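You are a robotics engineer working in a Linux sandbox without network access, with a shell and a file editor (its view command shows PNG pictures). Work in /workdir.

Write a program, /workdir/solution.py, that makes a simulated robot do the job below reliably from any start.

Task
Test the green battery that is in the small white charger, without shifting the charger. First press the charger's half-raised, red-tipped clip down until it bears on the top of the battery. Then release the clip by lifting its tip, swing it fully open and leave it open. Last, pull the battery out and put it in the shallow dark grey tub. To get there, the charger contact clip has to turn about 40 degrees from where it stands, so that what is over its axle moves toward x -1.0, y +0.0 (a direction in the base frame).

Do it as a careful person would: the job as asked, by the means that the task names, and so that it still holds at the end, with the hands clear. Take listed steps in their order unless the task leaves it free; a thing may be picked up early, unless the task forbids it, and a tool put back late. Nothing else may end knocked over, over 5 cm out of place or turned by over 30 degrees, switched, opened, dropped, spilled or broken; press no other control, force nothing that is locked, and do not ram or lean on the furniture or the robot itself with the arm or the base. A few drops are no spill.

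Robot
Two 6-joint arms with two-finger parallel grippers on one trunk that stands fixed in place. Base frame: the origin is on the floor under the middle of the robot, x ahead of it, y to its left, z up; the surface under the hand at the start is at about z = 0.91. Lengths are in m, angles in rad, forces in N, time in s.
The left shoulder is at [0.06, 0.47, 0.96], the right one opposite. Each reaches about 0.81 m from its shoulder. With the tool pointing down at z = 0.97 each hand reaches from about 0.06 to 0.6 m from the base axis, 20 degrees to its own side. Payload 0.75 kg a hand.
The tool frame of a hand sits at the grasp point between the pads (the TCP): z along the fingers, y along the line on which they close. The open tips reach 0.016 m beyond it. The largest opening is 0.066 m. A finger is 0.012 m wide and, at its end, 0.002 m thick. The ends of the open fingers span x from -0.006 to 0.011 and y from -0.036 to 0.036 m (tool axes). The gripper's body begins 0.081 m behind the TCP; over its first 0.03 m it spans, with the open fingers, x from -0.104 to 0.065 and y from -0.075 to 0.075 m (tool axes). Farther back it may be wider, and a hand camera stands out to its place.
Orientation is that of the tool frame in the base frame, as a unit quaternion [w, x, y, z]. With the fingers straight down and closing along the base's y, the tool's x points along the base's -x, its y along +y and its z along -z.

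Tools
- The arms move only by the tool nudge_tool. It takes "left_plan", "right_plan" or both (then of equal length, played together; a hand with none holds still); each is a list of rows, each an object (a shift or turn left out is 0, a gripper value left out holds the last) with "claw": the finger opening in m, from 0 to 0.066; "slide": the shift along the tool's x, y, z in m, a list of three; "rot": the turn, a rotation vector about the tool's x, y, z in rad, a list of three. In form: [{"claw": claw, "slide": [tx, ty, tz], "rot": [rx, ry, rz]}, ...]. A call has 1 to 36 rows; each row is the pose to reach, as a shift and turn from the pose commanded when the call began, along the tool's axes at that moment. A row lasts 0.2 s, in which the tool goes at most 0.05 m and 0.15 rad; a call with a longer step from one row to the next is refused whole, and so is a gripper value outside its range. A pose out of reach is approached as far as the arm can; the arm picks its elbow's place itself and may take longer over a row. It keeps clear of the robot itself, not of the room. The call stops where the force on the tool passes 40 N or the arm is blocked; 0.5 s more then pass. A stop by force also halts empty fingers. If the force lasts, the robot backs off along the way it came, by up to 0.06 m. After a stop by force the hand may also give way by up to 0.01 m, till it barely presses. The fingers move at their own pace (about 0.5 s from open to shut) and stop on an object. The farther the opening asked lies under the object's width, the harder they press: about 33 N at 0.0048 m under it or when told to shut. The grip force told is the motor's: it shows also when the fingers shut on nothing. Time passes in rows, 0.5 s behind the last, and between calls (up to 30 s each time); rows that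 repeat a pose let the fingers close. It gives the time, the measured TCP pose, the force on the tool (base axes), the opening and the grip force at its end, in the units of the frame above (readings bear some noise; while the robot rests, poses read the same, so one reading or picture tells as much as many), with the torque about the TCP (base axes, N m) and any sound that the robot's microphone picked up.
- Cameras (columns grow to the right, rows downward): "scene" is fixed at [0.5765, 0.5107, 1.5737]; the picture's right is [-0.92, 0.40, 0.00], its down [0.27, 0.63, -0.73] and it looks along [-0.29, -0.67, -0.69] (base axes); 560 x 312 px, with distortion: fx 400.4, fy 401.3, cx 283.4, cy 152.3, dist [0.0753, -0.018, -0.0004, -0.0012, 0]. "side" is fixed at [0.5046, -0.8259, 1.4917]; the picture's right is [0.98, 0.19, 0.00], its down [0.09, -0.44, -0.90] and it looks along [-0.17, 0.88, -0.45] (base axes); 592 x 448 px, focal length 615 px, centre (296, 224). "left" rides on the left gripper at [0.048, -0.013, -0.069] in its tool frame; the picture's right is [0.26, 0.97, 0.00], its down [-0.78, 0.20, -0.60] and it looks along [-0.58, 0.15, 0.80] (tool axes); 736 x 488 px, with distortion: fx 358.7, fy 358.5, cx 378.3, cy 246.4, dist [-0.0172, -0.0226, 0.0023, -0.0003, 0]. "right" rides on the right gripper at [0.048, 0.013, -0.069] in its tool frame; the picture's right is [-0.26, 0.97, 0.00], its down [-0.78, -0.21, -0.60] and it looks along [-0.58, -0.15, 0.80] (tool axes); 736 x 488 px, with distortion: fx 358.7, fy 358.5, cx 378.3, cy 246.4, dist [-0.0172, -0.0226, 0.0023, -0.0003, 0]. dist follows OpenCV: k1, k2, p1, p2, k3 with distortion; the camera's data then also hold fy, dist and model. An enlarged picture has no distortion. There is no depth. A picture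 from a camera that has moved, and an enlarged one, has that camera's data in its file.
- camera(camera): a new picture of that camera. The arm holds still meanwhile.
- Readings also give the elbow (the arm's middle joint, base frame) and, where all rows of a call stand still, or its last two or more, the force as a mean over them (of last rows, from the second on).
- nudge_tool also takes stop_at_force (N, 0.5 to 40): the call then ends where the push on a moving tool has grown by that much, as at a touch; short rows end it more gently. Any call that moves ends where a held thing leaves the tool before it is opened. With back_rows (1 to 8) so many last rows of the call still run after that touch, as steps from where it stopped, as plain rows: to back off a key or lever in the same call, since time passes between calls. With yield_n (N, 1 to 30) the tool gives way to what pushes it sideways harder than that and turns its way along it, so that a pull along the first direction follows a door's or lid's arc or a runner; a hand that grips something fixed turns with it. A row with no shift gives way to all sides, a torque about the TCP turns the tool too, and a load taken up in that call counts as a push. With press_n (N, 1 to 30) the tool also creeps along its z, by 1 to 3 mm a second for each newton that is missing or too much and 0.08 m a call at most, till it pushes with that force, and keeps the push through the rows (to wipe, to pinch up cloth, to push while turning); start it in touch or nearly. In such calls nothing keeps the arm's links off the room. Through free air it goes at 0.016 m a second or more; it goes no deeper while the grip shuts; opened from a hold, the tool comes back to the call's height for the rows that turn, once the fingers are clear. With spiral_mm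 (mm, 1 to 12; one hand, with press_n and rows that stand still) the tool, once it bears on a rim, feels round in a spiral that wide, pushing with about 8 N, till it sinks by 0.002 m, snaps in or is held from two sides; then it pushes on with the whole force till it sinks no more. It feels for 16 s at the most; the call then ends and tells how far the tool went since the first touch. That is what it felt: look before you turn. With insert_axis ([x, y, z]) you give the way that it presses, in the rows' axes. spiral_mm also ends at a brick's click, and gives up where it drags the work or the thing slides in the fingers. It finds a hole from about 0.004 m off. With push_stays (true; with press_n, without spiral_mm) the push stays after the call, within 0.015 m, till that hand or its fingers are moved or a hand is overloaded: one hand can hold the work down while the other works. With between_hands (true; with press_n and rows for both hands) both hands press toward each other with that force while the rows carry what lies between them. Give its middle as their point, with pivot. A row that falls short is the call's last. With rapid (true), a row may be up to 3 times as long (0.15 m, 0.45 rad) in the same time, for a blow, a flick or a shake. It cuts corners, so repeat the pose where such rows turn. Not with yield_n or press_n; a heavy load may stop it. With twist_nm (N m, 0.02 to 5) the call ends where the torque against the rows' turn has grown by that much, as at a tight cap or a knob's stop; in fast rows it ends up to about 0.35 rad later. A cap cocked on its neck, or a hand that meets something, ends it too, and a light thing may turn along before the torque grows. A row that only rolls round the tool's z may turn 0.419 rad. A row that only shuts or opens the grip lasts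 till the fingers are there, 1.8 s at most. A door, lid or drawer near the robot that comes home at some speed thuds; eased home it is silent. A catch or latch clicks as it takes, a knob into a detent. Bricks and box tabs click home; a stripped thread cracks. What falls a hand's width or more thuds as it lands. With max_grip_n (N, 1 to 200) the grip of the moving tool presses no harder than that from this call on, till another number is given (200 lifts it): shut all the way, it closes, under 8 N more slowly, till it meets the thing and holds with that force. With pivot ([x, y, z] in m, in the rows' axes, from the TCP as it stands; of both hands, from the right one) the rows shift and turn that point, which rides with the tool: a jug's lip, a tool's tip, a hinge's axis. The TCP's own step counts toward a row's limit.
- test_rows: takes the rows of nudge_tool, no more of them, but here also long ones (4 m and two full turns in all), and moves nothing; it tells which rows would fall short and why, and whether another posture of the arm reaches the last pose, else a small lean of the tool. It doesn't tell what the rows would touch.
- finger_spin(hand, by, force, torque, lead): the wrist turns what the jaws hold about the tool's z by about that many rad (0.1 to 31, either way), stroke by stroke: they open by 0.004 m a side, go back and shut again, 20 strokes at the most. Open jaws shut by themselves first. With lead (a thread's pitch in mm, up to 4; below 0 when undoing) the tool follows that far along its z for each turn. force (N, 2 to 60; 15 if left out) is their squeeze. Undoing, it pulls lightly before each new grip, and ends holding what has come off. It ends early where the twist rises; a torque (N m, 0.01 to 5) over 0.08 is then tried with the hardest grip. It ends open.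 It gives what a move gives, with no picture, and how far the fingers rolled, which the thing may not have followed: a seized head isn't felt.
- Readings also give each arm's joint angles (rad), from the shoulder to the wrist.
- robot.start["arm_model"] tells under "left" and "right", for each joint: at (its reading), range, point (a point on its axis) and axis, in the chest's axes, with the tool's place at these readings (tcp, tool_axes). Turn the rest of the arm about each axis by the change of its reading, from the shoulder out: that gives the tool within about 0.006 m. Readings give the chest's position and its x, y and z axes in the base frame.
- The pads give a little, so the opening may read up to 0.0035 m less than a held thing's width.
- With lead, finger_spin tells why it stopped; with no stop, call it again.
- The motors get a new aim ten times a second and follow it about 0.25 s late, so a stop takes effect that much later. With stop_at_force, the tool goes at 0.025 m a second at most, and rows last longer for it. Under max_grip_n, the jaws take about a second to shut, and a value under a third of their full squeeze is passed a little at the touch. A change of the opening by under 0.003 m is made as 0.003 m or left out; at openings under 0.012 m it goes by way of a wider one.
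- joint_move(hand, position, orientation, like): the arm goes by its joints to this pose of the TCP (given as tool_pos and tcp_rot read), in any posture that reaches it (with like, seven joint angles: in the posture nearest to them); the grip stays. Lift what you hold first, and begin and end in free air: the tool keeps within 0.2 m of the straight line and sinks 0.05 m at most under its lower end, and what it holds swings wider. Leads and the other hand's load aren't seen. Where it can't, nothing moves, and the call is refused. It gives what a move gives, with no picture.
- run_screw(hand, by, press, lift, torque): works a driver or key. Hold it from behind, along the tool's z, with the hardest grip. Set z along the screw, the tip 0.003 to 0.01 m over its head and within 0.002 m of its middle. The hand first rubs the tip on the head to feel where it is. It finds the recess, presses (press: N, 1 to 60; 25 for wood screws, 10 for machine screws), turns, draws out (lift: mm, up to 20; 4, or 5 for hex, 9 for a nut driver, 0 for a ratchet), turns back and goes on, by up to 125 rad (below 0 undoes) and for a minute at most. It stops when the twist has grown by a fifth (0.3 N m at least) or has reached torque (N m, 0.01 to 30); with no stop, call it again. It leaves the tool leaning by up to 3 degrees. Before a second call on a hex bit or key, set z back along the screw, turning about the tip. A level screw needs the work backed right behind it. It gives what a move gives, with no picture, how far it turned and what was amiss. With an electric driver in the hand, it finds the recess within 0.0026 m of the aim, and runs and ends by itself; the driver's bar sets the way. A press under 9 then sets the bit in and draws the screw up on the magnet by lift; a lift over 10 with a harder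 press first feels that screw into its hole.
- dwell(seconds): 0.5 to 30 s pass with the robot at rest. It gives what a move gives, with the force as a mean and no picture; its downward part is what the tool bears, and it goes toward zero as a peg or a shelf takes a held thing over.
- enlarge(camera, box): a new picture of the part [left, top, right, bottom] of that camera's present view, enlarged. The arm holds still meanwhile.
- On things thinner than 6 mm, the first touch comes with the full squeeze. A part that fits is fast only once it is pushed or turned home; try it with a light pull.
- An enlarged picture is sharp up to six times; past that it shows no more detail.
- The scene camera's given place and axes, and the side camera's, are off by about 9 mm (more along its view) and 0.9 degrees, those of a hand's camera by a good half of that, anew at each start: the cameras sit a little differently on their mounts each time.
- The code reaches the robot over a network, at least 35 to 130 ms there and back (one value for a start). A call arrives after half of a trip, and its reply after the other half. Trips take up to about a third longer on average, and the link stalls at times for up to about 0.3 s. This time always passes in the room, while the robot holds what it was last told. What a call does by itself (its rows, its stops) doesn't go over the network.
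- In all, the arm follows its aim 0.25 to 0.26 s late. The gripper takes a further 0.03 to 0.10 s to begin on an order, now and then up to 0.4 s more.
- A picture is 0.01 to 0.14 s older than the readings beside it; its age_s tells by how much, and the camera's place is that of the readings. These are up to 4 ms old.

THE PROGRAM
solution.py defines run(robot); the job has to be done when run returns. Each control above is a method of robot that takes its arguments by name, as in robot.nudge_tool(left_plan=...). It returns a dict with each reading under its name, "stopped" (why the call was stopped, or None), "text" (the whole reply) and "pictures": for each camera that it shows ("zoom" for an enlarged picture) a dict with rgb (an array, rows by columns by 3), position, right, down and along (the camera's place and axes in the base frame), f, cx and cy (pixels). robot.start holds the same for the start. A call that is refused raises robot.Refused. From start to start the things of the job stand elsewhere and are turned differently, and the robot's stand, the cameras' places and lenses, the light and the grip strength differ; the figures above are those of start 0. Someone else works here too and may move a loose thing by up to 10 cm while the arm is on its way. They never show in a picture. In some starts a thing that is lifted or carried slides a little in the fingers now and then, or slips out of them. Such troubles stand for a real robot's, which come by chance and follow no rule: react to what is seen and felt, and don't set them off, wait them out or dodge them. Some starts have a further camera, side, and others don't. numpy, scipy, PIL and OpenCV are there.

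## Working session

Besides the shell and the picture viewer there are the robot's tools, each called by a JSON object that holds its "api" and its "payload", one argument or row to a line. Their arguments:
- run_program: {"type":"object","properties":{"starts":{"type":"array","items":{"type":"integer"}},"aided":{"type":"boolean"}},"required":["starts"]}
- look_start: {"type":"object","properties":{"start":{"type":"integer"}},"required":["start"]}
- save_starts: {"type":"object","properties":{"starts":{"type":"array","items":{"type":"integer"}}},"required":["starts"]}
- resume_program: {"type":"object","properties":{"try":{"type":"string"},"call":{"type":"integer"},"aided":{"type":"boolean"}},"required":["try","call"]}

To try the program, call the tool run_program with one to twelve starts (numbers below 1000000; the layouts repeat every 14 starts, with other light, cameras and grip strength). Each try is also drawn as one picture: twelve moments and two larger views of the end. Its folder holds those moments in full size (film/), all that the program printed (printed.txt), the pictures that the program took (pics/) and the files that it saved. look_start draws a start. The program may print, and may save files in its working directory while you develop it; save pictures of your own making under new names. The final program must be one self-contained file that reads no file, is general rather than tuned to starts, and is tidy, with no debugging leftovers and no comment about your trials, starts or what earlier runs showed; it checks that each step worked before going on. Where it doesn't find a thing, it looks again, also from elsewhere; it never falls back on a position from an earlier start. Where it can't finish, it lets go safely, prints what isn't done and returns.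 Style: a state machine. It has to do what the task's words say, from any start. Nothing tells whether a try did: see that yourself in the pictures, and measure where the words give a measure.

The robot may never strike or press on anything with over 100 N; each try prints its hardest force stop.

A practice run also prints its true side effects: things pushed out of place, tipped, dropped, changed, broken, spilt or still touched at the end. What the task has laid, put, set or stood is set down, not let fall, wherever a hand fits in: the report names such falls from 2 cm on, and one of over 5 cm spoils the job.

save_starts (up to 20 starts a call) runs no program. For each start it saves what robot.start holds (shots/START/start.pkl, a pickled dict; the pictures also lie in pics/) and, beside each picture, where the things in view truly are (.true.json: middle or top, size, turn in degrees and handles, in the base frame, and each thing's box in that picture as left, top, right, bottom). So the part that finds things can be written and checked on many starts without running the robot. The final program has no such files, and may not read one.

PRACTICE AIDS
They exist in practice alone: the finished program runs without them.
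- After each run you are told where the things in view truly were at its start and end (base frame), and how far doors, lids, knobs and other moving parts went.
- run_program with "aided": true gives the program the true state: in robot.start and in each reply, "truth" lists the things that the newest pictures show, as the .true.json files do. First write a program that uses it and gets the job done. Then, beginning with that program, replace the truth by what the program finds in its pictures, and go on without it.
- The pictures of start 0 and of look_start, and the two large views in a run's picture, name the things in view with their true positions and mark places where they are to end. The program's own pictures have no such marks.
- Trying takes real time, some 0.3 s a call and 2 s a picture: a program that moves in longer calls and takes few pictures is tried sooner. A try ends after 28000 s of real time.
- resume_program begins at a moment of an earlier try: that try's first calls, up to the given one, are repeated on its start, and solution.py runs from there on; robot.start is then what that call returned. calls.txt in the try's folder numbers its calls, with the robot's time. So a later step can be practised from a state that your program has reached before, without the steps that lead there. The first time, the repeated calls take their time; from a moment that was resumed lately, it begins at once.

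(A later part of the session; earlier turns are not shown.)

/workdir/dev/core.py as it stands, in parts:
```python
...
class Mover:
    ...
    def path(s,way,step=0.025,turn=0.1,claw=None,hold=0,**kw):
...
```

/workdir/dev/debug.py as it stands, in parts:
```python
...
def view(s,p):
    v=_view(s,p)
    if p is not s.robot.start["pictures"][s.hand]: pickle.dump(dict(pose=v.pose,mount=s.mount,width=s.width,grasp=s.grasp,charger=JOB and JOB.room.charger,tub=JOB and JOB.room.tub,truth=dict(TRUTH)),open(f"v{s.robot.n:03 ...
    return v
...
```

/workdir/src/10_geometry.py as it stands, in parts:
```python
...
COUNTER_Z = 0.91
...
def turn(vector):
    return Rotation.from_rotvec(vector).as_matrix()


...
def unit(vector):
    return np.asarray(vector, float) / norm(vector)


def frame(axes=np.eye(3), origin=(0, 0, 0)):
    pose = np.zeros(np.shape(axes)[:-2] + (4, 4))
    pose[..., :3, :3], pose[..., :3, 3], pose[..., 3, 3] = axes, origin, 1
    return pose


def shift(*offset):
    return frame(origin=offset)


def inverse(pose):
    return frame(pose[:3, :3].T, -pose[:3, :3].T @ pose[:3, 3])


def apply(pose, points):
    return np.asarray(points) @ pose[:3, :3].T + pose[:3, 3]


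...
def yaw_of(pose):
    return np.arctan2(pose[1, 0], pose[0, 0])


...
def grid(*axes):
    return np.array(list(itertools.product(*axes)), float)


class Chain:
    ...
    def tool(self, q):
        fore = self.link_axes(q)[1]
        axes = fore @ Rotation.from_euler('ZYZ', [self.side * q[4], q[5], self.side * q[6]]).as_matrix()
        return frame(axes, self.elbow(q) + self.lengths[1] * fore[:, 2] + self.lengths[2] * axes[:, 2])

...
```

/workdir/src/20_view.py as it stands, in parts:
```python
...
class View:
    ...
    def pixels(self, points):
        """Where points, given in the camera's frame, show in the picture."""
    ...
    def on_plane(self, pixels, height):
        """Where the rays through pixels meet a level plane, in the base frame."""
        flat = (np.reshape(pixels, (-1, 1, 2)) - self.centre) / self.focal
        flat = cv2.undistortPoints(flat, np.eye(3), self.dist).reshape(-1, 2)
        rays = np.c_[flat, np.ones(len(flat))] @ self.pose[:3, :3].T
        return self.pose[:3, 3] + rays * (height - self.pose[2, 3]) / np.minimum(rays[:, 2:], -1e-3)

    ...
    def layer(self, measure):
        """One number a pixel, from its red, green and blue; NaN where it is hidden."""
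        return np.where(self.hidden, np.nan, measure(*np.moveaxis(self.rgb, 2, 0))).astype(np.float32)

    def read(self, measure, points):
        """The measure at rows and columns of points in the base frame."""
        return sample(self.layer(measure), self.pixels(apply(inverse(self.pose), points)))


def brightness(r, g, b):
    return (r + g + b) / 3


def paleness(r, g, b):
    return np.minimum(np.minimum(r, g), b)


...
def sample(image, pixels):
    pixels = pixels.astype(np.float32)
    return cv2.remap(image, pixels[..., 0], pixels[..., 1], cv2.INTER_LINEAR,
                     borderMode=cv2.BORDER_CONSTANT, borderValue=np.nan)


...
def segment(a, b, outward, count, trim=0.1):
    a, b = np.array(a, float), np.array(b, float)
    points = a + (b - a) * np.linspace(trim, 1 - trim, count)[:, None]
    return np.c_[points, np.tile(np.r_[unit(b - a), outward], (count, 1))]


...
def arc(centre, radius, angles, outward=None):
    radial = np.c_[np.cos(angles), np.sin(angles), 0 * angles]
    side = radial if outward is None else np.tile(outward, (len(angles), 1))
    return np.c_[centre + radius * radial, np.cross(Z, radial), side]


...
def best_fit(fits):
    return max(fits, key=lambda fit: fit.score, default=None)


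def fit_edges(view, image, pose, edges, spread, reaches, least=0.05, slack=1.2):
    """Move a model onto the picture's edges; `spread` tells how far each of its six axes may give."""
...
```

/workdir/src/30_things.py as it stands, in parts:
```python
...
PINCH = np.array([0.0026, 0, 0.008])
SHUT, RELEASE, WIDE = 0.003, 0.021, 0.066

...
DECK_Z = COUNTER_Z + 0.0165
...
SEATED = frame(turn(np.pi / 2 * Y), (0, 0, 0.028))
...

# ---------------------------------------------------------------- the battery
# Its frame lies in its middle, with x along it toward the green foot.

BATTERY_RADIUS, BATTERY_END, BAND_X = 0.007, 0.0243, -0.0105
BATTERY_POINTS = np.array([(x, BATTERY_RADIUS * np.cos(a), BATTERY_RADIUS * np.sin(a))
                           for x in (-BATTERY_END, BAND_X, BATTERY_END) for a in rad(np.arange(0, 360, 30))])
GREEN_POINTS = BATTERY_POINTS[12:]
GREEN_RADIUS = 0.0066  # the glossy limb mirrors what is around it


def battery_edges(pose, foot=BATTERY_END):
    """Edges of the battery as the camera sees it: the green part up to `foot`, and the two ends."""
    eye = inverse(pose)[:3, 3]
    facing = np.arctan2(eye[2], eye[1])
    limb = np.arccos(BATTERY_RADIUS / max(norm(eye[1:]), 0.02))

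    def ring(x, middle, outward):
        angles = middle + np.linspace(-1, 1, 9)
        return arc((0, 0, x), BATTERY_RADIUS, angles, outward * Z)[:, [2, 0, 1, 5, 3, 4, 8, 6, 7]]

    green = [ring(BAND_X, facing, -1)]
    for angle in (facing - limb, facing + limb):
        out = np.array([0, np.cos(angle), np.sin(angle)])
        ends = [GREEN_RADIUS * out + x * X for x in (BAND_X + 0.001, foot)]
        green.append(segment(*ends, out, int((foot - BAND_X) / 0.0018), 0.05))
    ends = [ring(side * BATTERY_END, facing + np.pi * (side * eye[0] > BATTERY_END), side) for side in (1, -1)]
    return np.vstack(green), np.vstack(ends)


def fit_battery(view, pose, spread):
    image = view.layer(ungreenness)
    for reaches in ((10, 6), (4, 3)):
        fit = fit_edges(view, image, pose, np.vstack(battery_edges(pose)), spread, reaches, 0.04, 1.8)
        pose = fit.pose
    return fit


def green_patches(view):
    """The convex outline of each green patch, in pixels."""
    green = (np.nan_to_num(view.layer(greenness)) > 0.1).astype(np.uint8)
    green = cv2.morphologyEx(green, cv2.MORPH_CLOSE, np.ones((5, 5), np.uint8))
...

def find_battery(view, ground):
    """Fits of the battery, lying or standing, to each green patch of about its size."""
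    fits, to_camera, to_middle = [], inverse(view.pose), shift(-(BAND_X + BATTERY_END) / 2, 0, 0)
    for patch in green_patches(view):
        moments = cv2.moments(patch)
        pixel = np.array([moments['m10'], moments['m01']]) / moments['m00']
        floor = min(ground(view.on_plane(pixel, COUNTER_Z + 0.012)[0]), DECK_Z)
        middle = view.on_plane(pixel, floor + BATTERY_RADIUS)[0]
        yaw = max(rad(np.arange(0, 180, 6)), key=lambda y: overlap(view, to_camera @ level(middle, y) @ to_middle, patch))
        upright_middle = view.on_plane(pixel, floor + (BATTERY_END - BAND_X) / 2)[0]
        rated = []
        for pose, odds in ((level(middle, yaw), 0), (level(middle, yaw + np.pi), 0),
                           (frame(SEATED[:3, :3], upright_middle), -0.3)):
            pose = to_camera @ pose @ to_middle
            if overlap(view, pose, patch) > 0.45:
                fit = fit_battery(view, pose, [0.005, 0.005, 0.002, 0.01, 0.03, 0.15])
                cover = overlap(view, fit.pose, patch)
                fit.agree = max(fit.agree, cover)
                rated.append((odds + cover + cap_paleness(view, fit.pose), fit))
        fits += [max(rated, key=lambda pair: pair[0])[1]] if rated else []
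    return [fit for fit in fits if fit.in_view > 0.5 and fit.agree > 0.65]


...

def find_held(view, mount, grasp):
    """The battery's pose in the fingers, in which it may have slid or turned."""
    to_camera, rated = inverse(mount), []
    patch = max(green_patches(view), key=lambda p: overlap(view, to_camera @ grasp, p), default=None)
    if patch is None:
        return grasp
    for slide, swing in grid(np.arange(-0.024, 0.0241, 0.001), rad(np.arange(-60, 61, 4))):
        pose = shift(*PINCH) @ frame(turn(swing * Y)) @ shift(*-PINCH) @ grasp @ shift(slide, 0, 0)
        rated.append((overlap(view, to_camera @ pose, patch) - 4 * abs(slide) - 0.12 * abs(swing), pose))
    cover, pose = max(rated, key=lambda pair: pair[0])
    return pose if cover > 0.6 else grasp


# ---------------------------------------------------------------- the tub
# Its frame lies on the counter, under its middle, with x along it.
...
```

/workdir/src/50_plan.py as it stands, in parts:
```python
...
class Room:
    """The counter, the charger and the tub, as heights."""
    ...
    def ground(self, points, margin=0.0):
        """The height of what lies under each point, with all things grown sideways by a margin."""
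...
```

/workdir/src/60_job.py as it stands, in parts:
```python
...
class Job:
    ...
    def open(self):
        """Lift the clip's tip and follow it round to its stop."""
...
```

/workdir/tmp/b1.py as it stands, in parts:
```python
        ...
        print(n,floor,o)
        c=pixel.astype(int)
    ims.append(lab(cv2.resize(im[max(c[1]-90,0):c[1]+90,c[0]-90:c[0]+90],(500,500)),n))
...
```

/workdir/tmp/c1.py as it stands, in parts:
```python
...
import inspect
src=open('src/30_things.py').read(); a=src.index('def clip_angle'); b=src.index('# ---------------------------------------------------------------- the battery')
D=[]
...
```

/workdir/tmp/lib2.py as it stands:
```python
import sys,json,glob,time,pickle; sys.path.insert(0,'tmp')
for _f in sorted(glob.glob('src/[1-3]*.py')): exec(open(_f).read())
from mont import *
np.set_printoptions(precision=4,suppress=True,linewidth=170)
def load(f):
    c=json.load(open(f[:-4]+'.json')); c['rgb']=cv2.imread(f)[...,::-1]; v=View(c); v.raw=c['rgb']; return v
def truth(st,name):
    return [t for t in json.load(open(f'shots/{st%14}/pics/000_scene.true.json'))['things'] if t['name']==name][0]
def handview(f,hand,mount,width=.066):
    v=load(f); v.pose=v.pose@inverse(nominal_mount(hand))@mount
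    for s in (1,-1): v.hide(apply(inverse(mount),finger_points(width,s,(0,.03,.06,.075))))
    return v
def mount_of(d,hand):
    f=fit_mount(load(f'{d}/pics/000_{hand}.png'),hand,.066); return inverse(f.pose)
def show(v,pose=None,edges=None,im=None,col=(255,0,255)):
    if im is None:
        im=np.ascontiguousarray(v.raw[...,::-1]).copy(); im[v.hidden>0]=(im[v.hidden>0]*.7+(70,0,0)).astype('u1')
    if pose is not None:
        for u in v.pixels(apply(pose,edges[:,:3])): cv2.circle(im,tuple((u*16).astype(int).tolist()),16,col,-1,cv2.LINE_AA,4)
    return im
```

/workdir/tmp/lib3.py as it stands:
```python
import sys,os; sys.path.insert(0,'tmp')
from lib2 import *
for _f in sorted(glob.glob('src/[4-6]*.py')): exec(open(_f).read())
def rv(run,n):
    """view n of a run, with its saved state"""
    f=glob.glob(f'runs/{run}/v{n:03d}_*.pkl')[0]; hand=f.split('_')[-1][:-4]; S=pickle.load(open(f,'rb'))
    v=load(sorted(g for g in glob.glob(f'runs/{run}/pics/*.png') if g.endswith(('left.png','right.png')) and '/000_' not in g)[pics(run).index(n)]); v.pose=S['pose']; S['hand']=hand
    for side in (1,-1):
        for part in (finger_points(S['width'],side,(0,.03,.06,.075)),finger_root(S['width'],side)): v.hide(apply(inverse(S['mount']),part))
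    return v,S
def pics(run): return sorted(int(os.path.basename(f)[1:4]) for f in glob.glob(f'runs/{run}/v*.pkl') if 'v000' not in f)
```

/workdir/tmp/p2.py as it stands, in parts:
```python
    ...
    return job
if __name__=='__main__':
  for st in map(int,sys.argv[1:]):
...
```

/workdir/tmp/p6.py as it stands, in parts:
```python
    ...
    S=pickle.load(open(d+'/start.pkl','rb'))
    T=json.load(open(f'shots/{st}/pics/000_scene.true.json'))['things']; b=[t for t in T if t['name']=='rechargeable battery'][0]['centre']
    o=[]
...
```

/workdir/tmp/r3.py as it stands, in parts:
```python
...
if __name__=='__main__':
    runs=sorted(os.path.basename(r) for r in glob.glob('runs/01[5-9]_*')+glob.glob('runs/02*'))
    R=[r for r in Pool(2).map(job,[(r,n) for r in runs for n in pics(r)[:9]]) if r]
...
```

View /workdir/tmp/a.png

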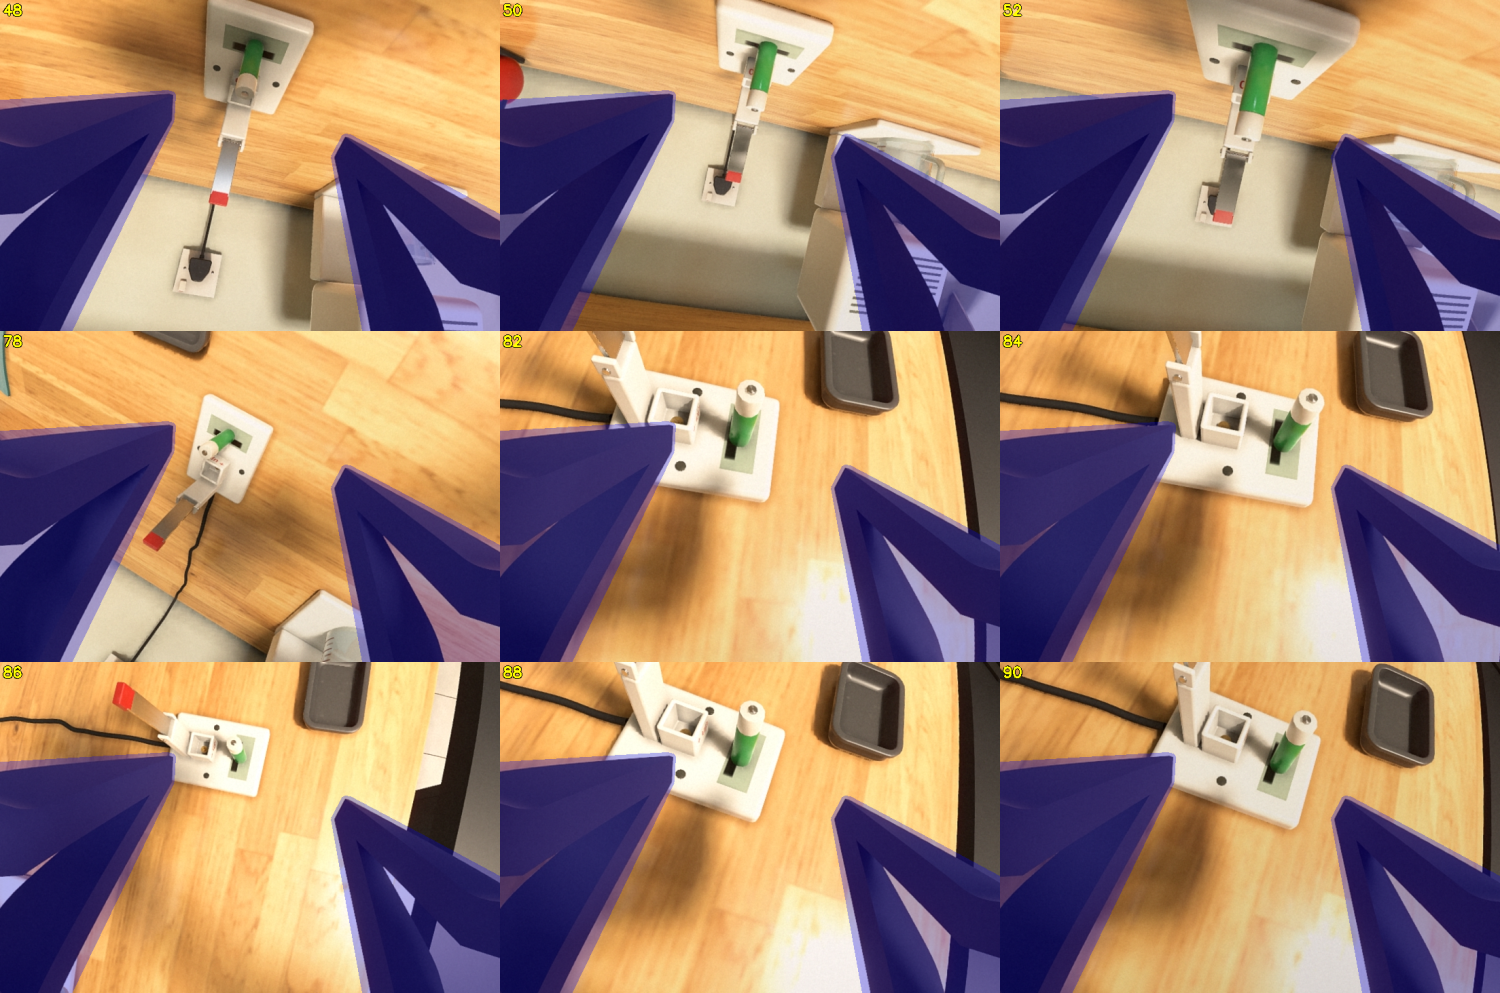

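```bash
cd /workdir; sed -i 's/        c=pixel.astype(int)/        if floor>.92: c=pixel.astype(int)/' tmp/b1.py; python3 tmp/b1.py 026_start432 78 82 84 86 88 90
```

```text
78 0.9265 [[0.64, 0.63, 0.55, 0.68], [0.64, 0.63, 0.55, 0.73], [0.75, 0.68, 0.78, 0.75]]
78 0.91 [[0.24, 0.16, 0.61, 0.75], [0.24, 0.16, 0.61, 0.74], [0.08, 0.09, 0.15, 0.65]]
82 0.9265 [[0.6, 0.61, 0.43, 0.69], [0.6, 0.61, 0.34, 0.44], [0.78, 0.8, 0.55, 0.45]]
84 0.9265 [[0.66, 0.66, 0.48, 0.75], [0.66, 0.65, 0.35, 0.44], [0.79, 0.69, 0.82, 0.61]]
86 0.9265 [[0.29, 0.29, 0.26, 0.84], [0.29, 0.29, 0.16, 0.82], [0.46, 0.41, 0.68, 0.79]]
88 0.9265 [[0.64, 0.64, 0.6, 0.68], [0.64, 0.63, 0.42, 0.7], [0.78, 0.68, 0.83, 0.69]]
90 0.9265 [[0.68, 0.66, 0.6, 0.67], [0.68, 0.66, 0.4, 0.34], [0.79, 0.7, 0.88, 0.63]]
```

View /workdir/tmp/a.png

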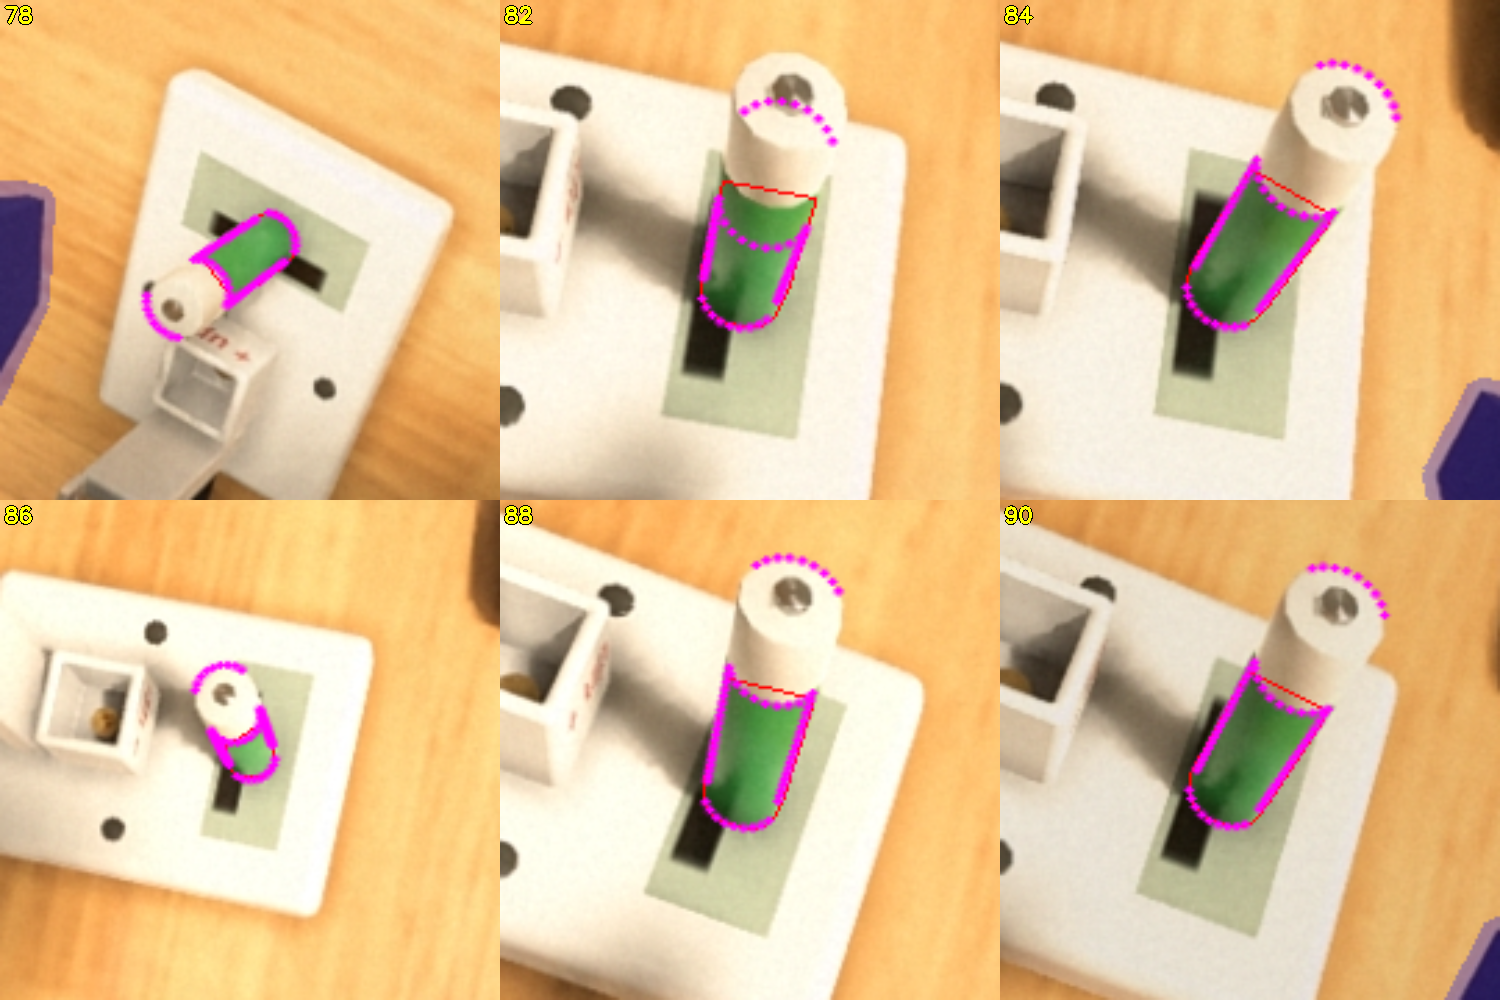

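```bash
cd /workdir; cp -r src old/src_e; python3 - <<'EOF'
p='src/30_things.py'; s=open(p).read()
a=s.index("# ---------------------------------------------------------------- the battery"); b=s.index("# ---------------------------------------------------------------- the tub")
new='''# ---------------------------------------------------------------- the battery
# Its frame lies in its middle, with x along it toward the green foot.

BATTERY_RADIUS, BATTERY_END, BAND_X = 0.007, 0.0243, -0.0105
GREEN_RADIUS = 0.0066  # the glossy limb mirrors what is around it


def battery_ring(x, angles, outward=1):
    return arc((0, 0, x), BATTERY_RADIUS, angles, outward * Z)[:, [2, 0, 1, 5, 3, 4, 8, 6, 7]]


BATTERY_POINTS = np.vstack([battery_ring(x, rad(np.arange(0, 360, 30)))[:, :3]
                            for x in (-BATTERY_END, BAND_X, BATTERY_END)])


def battery_aspect(pose):
    """The camera's place in the battery's frame, the angle that faces it, and the angle from there to the limb."""
    eye = inverse(pose)[:3, 3]
    return eye, np.arctan2(eye[2], eye[1]), np.arccos(BATTERY_RADIUS / max(norm(eye[1:]), 0.02))


def battery_edges(pose, foot=BATTERY_END):
    """Edges of the battery as the camera sees it: the green part up to `foot`, and the two ends."""
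    (eye, facing, limb), fan = battery_aspect(pose), np.linspace(-1, 1, 9)
    green = [battery_ring(BAND_X, facing + fan, -1)]
    for angle in (facing - limb, facing + limb):
        out = np.array([0, np.cos(angle), np.sin(angle)])
        ends = [GREEN_RADIUS * out + x * X for x in (BAND_X + 0.001, foot)]
        green.append(segment(*ends, out, int((foot - BAND_X) / 0.0018), 0.05))
    ends = [battery_ring(side * BATTERY_END, facing + np.pi * (side * eye[0] > BATTERY_END) + fan, side)
            for side in (1, -1)]
    return np.vstack(green), np.vstack(ends)


def fit_battery(view, pose, spread):
    image = view.layer(ungreenness)
    for reaches in ((10, 6), (4, 3)):
        fit = fit_edges(view, image, pose, np.vstack(battery_edges(pose)), spread, reaches, 0.04, 1.8)
        pose = fit.pose
    return fit


def green_patches(view):
    """The convex outline of each green patch, in pixels."""
    green = (np.nan_to_num(view.layer(greenness)) > 0.1).astype(np.uint8)
    green = cv2.morphologyEx(green, cv2.MORPH_CLOSE, np.ones((5, 5), np.uint8))
    outlines = cv2.findContours(green, cv2.RETR_EXTERNAL, cv2.CHAIN_APPROX_NONE)[0]
    return [cv2.convexHull(outline.astype(np.float32)) for outline in outlines if cv2.contourArea(outline) > 15]


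def green_outline(view, pose):
    """The convex outline of what shows of the green part of a battery, at a pose in the camera."""
    _, facing, limb = battery_aspect(pose)
    points = np.vstack([battery_ring(BAND_X, facing + np.linspace(-limb, limb, 7))[:, :3], BATTERY_POINTS[-12:]])
    return cv2.convexHull(view.pixels(apply(pose, points)).astype(np.float32))


def centroid(outline):
    moments = cv2.moments(outline)
    return np.array([moments['m10'], moments['m01']]) / max(moments['m00'], 1e-6)


def overlap(view, pose, patch):
    """How well the green part of a battery, at a pose in the camera, covers a patch: 0 to 1."""
    outline = green_outline(view, pose)
    shared = cv2.intersectConvexConvex(outline, patch)[0]
    return shared / (cv2.contourArea(outline) + cv2.contourArea(patch) - shared)


def cap_paleness(view, pose):
    """How pale the picture is where a battery's white cap would be: 0 to 1."""
    eye = unit(inverse(pose)[:3, 3] * [0, 1, 1])
    cap = np.linspace(-0.022, -0.013, 6)[:, None] * X + BATTERY_RADIUS * eye
    pale = view.layer(lambda r, g, b: paleness(r, g, b) / (brightness(r, g, b) + 40))
    return np.nan_to_num(sample(pale, view.pixels(apply(pose, cap))[None]), nan=0.65).mean()


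def posed_on(view, patch, axes, floor):
    """The pose in the camera of a battery that has these axes, rests on a floor and shows at a patch."""
    to_camera, reach = inverse(view.pose), (BATTERY_END - BAND_X) / 2
    height = floor + max(BATTERY_RADIUS, reach * abs(axes[2, 0]))
    target = view.on_plane(centroid(patch), height)[0]
    pose = frame(axes, target) @ shift(reach - BATTERY_END, 0, 0)
    shown = view.on_plane(centroid(green_outline(view, to_camera @ pose)), height)[0]
    return to_camera @ shift(*target - shown) @ pose


def find_battery(view, ground):
    """Fits of the battery, lying or standing, to each green patch of about its size."""
    fits = []
    for patch in green_patches(view):
        floor = min(ground(view.on_plane(centroid(patch), COUNTER_Z + 0.012)[0]), DECK_Z)
        yaw = max(rad(np.arange(0, 180, 6)), key=lambda y: overlap(view, posed_on(view, patch, turn(y * Z), floor), patch))
        rated = []
        for axes, odds in ((turn(yaw * Z), 0), (turn((yaw + np.pi) * Z), 0), (SEATED[:3, :3], -0.15)):
            pose = posed_on(view, patch, axes, floor)
            if overlap(view, pose, patch) > 0.45:
                fit = fit_battery(view, pose, [0.005, 0.005, 0.002, 0.01, 0.03, 0.15])
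                cover = overlap(view, fit.pose, patch)
                rated.append((odds + cover + 0.3 * fit.agree + cap_paleness(view, fit.pose), fit))
                fit.agree = max(fit.agree, cover)
        fits += [max(rated, key=lambda pair: pair[0])[1]] if rated else []
    return [fit for fit in fits if fit.in_view > 0.5 and fit.agree > 0.65]


def shows_green(view, pose, start, end):
    """Whether a stretch of a battery, at a pose in the camera, shows in the picture."""
    points = grid(np.linspace(start, end, 5), (-0.002, 0, 0.002), [-BATTERY_RADIUS])
    return (sample(view.layer(greenness), view.pixels(apply(pose, points))[None]) > 0.08).mean() > 0.4


# A grasp is the battery's pose in the tool. The pads bear on its sides or on its two ends.

def by_ends(grasp):
    return abs(grasp[1, 0]) > 0.7


def girth(grasp):
    """The battery's size from pad to pad."""
    return 2 * (BATTERY_END if by_ends(grasp) else BATTERY_RADIUS)


def held_as(pose):
    """A grasp, centred between the pads and with its z away from the hand."""
    along = unit(pose[:3, 0] * (Y if by_ends(pose) else X + Z))
    side = unit(np.cross(Z, along))
    return frame(np.transpose([along, side, np.cross(along, side)]), pose[:3, 3] * [1, 0, 1])


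def find_held(view, mount, grasp):
    """The battery's pose in the fingers, in which it may have slid or turned."""
    to_camera, rated = inverse(mount), []
    patch = max(green_patches(view), key=lambda p: overlap(view, to_camera @ grasp, p), default=None)
    if patch is None or by_ends(grasp):
        return grasp
    for slide, swing in grid(np.arange(-0.024, 0.0241, 0.001), rad(np.arange(-60, 61, 4))):
        pose = shift(*PINCH) @ frame(turn(swing * Y)) @ shift(*-PINCH) @ grasp @ shift(slide, 0, 0)
        rated.append((overlap(view, to_camera @ pose, patch) - 4 * abs(slide) - 0.12 * abs(swing), pose))
    cover, pose = max(rated, key=lambda pair: pair[0])
    return pose if cover > 0.6 else grasp


'''
s=s[:a]+new+s[b:]
s=s.replace("SHUT, RELEASE, WIDE = 0.003, 0.021, 0.066","SHUT, WIDE, PLAY = 0.003, 0.066, 0.007")
open(p,'w').write(s)
EOF
cat > tmp/r2.py <<'EOF'
import sys; sys.path.insert(0,'tmp')
from lib3 import *
from multiprocessing import Pool
cv2.setNumThreads(1)
OLD={}
exec(''.join(open(f).read() for f in sorted(glob.glob('old/src_e/[123]*.py'))),OLD)
def job(a):
    run,n=a
    try: v,S=rv(run,n)
    except Exception: return []
    T=S['truth'].get('rechargeable battery')
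    if not T: return []
    if S['grasp'] is not None:
        g0=S['grasp']; a=find_held(v,S['mount'],g0); b=OLD['find_held'](v,S['mount'],g0)
        ax=lambda g:np.degrees(np.arcsin(abs((v.pose@inverse(S['mount'])@g)[2,0])))
        return [('held',run,n,*((a-b)[[0,2],3]*1e3),ax(a)-abs(90-T['tilt']),ax(b)-abs(90-T['tilt']))]
    if S['charger'] is None or norm(np.subtract(T['centre'],(S['charger']@SEATED)[:3,3]))<.028: return []
    room=Room(); room.tub=S['tub']; room.charger=S['charger']; o=[]
    for fn in (find_battery,OLD['find_battery']):
        f=best_fit(fn(v,room.ground))
        if not f: o.append(None); continue
        P=v.pose@f.pose; stand=abs(P[2,0])>.7
        o.append((round(norm(P[:3,3]-T['centre'])*1e3),bool(stand==(T['tilt']<45)),0 if stand else round((np.degrees(yaw_of(P))-T['yaw']-90+180)%360-180),round(f.agree,2)))
    return [('loose',run,n,*o)]
if __name__=='__main__':
    runs=sorted(os.path.basename(r) for r in glob.glob('runs/01[4-9]_*')+glob.glob('runs/02*'))
    A=[(r,n) for r in runs for n in pics(r)]
    R=sum(Pool(2).map(job,A,8),[])
    H=np.array([r[3:] for r in R if r[0]=='held']); print('held',len(H)); print(np.percentile(H,[0,5,25,50,75,95,100],axis=0))
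    L=[r[1:] for r in R if r[0]=='loose']; print(len(L))
    ok=lambda o:bool(o and o[0]<30 and o[1] and abs(o[2])<15)
    for k in (2,3): print(sum(ok(r[k]) for r in L),sum(r[k] is None for r in L))
    for r in L:
        if not(ok(r[2]) and ok(r[3])): print(r)
EOF
time python3 tmp/r2.py
```

```text
held 348
[[ -1.3771  -2.9709  -8.3857 -13.978 ]
 [ -0.8182  -1.3481  -4.8283  -7.0361]
 [  0.      -0.4261  -1.9208  -1.9325]
 [  0.       0.      -0.1744  -0.0531]
 [  0.       0.       1.0056   2.5032]
 [  0.6179   0.       5.2084   6.9414]
 [  3.8681   1.9807  15.3125  15.3125]]
223
160 18
136 39
('014_start2', 5, (31, False, 156, np.float64(0.72)), (50, False, -29, np.float64(0.74)))
('014_start2', 9, (88, False, 55, np.float64(0.88)), (88, False, 55, np.float64(0.88)))
('014_start2', 12, None, None)
('014_start5', 44, (18, True, 175, 0.92), (18, True, 175, 0.89))
('015_start10', 7, None, None)
('015_start8', 9, None, None)
('016_start204', 5, (28, False, 3, np.float64(0.69)), None)
('016_start204', 9, None, None)
('016_start206', 3, None, None)
('016_start206', 7, None, None)
('022_start346', 11, None, None)
('022_start374', 11, None, None)
('023_start400', 3, (49, False, 1, 0.68), (46, False, 1, np.float64(0.66)))
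('023_start400', 7, None, None)
('023_start402', 3, None, None)
('023_start402', 7, None, None)
('023_start408', 68, None, None)
('023_start408', 70, (11, True, -179, np.float64(1.0)), (11, True, -179, np.float64(1.0)))
('023_start408', 72, (6, True, -178, np.float64(1.0)), (6, True, -178, np.float64(1.0)))
('023_start408', 74, (11, True, -178, np.float64(1.0)), (11, True, -178, np.float64(1.0)))
('023_start408', 76, (5, True, -178, np.float64(1.0)), (5, True, -178, np.float64(1.0)))
('023_start408', 110, (2, True, -180, np.float64(1.0)), (2, True, -180, np.float64(1.0)))
('023_start408', 112, (5, True, -179, np.float64(1.0)), (5, True, -179, np.float64(1.0)))
('023_start408', 116, (9, True, -179, np.float64(0.98)), (9, True, -179, np.float64(0.98)))
('023_start408', 118, (10, True, -179, 0.91), (10, True, -179, 0.91))
('023_start408', 153, (3, True, -179, 0.91), (2, True, -179, 0.91))
('023_start408', 155, (5, True, 179, np.float64(1.0)), (5, True, 179, np.float64(1.0)))
('023_start408', 159, (10, True, -178, np.float64(1.0)), (10, True, -178, np.float64(1.0)))
('023_start408', 161, (11, True, -179, 0.9), (11, True, -179, 0.9))
('023_start408', 198, (2, True, -178, 0.91), (3, True, -178, 0.91))
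('023_start408', 200, (5, True, 180, np.float64(1.0)), (5, True, 180, np.float64(1.0)))
('023_start408', 204, (9, True, -179, np.float64(0.98)), (9, True, -179, np.float64(0.98)))
('023_start408', 207, (10, True, -179, 0.9), (10, True, -179, 0.9))
('025_start408', 61, None, None)
('025_start408', 63, (7, True, -178, np.float64(0.97)), (7, True, -178, np.float64(0.95)))
('025_start408', 65, (2, True, -178, np.float64(0.92)), (2, True, -178, np.float64(0.91)))
('025_start408', 95, (14, True, -179, 0.92), (14, True, -179, np.float64(0.86)))
('025_start409', 56, (39, True, 0, np.float64(0.98)), (39, True, 0, np.float64(1.0)))
('025_start422', 5, (50, False, 0, 0.66), None)
('026_start425', 50, (7, True, 180, np.float64(1.0)), (7, True, -180, np.float64(1.0)))
('026_start425', 53, (4, True, -180, np.float64(0.97)), (4, True, -180, np.float64(0.97)))
('026_start428', 5, (48, False, 3, 0.68), None)
('026_start428', 9, None, None)
('026_start428', 44, None, None)
('026_start428', 46, (22, True, -178, np.float64(0.94)), (22, True, -178, np.float64(0.94)))
('026_start428', 48, (42, True, -179, np.float64(0.71)), (44, True, -178, 0.66))
('026_start428', 50, (9, True, 177, np.float64(1.0)), (9, True, 177, np.float64(1.0)))
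('026_start428', 52, (10, True, 179, np.float64(1.0)), (10, True, 179, np.float64(1.0)))
('026_start428', 54, (9, True, 179, np.float64(1.0)), (9, True, 179, np.float64(1.0)))
('026_start428', 86, (10, True, -176, 0.91), (10, True, -176, 0.91))
('026_start429', 50, (10, True, 180, np.float64(1.0)), (10, True, 180, np.float64(1.0)))
('026_start429', 52, (7, True, -179, np.float64(0.98)), (7, True, -179, np.float64(0.97)))
('026_start429', 54, None, None)
('026_start429', 56, (4, True, 178, np.float64(1.0)), (4, True, 178, np.float64(1.0)))
('026_start429', 59, (4, True, -179, np.float64(0.98)), (5, True, -180, 0.9))
('026_start430', 5, None, None)
('026_start430', 9, None, None)
('026_start432', 48, (17, False, 1, 0.79), (17, False, 1, 0.79))
('026_start432', 50, (13, True, 0, 0.9), (23, False, 6, np.float64(0.8)))
('026_start432', 54, (17, False, 6, 0.8), (17, False, 6, 0.8))
('026_start432', 56, (13, True, 0, 0.9), (23, False, 7, np.float64(0.8)))
('026_start432', 60, (17, False, 5, 0.81), (17, False, 5, 0.81))
('026_start432', 62, (13, True, 0, 0.9), (23, False, 7, np.float64(0.8)))
('026_start432', 66, (17, False, 2, 0.81), (16, False, 2, 0.81))
('026_start432', 68, (13, True, 0, 0.89), (23, False, 8, np.float64(0.82)))
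('026_start432', 72, (17, False, 5, 0.81), (17, False, 5, 0.81))
('026_start432', 74, (14, True, 0, 0.89), (23, False, 6, np.float64(0.8)))
('026_start432', 78, (8, True, 0, 0.81), None)
('026_start432', 82, (14, True, 0, np.float64(0.83)), None)
('026_start432', 84, (18, False, -115, 0.65), (18, False, -115, 0.66))
('026_start432', 88, (12, True, 0, np.float64(0.85)), None)
('026_start432', 90, (11, True, 0, np.float64(0.86)), (14, False, -100, 0.66))
('026_start432', 92, (13, True, 0, np.float64(0.72)), None)
('026_start432', 96, (13, True, 0, 0.79), None)
('026_start432', 98, (11, True, 0, np.float64(0.83)), None)
('026_start432', 100, (10, True, 0, np.float64(0.75)), None)
('026_start432', 104, (12, True, 0, np.float64(0.8)), None)
('026_start432', 106, (11, True, 0, np.float64(0.85)), None)
('026_start432', 108, (12, True, 0, np.float64(0.74)), None)
('026_start432', 112, (13, True, 0, np.float64(0.78)), None)
('026_start432', 114, (11, True, 0, np.float64(0.85)), None)
('026_start432', 116, (10, True, 0, np.float64(0.71)), None)
('026_start432', 120, (13, True, 0, np.float64(0.78)), None)
('026_start432', 122, (12, True, 0, np.float64(0.83)), None)
('026_start432', 124, (8, True, 0, np.float64(0.69)), None)
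('026_start432', 128, (13, True, 0, 0.78), None)
('026_start432', 130, (11, True, 0, np.float64(0.89)), None)
real	1m5.205s
user	2m6.377s
sys	0m1.810s
```

```bash
cd /workdir; cat > tmp/b1.py <<'EOF'
import sys; sys.path.insert(0,'tmp')
from lib3 import *
run=sys.argv[1]; ims=[]
for n in map(int,sys.argv[2:]):
    view,S=rv(run,n); room=Room(); room.charger,room.tub=S['charger'],S['tub']; ground=room.ground
    for patch in green_patches(view):
        floor = min(ground(view.on_plane(centroid(patch), COUNTER_Z + 0.012)[0]), DECK_Z)
        yaw = max(rad(np.arange(0, 180, 6)), key=lambda y: overlap(view, posed_on(view, patch, turn(y * Z), floor), patch))
        o=[]
        for axes in (turn(yaw * Z),turn((yaw + np.pi) * Z),SEATED[:3, :3]):
            pose = posed_on(view, patch, axes, floor)
            fit = fit_battery(view, pose, [0.005, 0.005, 0.002, 0.01, 0.03, 0.15])
            o.append([round(x,2) for x in (overlap(view,pose,patch),overlap(view,fit.pose,patch),float(fit.agree),float(cap_paleness(view,fit.pose)))])
        print(n,floor,o)
EOF
python3 tmp/b1.py 026_start432 48 50 78 82 84 86 88 90; python3 tmp/b1.py 026_start428 44 46 48 50 52 86;python3 tmp/b1.py 025_start409 56
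```

```text
48 0.9265 [[0.84, 0.71, 0.49, 0.58], [0.78, 0.79, 0.62, 0.62], [0.88, 0.83, 0.74, 0.64]]
50 0.9265 [[0.51, 0.66, 0.71, 0.56], [0.46, 0.5, 0.77, 0.49], [0.8, 0.9, 0.86, 0.76]]
78 0.9265 [[0.65, 0.62, 0.6, 0.68], [0.7, 0.68, 0.52, 0.74], [0.89, 0.81, 0.75, 0.75]]
78 0.91 [[0.24, 0.16, 0.61, 0.75], [0.23, 0.16, 0.64, 0.74], [0.08, 0.09, 0.17, 0.65]]
82 0.9265 [[0.61, 0.61, 0.43, 0.69], [0.64, 0.64, 0.34, 0.45], [0.91, 0.81, 0.83, 0.66]]
84 0.9265 [[0.66, 0.65, 0.48, 0.75], [0.7, 0.7, 0.35, 0.44], [0.9, 0.84, 0.82, 0.61]]
86 0.9265 [[0.29, 0.28, 0.3, 0.82], [0.29, 0.29, 0.18, 0.82], [0.65, 0.59, 0.69, 0.79]]
88 0.9265 [[0.64, 0.64, 0.6, 0.68], [0.69, 0.67, 0.42, 0.7], [0.95, 0.82, 0.85, 0.69]]
90 0.9265 [[0.68, 0.66, 0.6, 0.67], [0.73, 0.71, 0.4, 0.35], [0.93, 0.84, 0.86, 0.63]]
44 0.91 [[0.33, 0.31, 1.0, 0.65], [0.31, 0.28, 0.77, 0.51], [0.4, 0.42, 0.69, 0.77]]
46 0.91 [[0.8, 0.61, 0.69, 0.51], [0.89, 0.91, 0.94, 0.86], [0.57, 0.58, 0.42, 0.63]]
48 0.91 [[0.62, 0.62, 0.61, 0.44], [0.54, 0.63, 0.71, 0.51], [0.33, 0.38, 0.3, 0.51]]
50 0.91 [[0.93, 0.89, 0.86, 0.48], [0.93, 0.93, 1.0, 0.81], [0.38, 0.51, 0.75, 0.44]]
52 0.91 [[0.91, 0.9, 0.86, 0.42], [0.91, 0.92, 1.0, 0.79], [0.31, 0.37, 0.62, 0.43]]
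86 0.914 [[0.91, 0.91, 0.6, 0.66], [0.89, 0.94, 0.83, 0.31], [0.38, 0.48, 0.62, 0.38]]
56 0.91 [[0.9, 0.91, 0.8, 0.46], [0.9, 0.91, 0.98, 0.81], [0.28, 0.23, 0.35, 0.44]]
```

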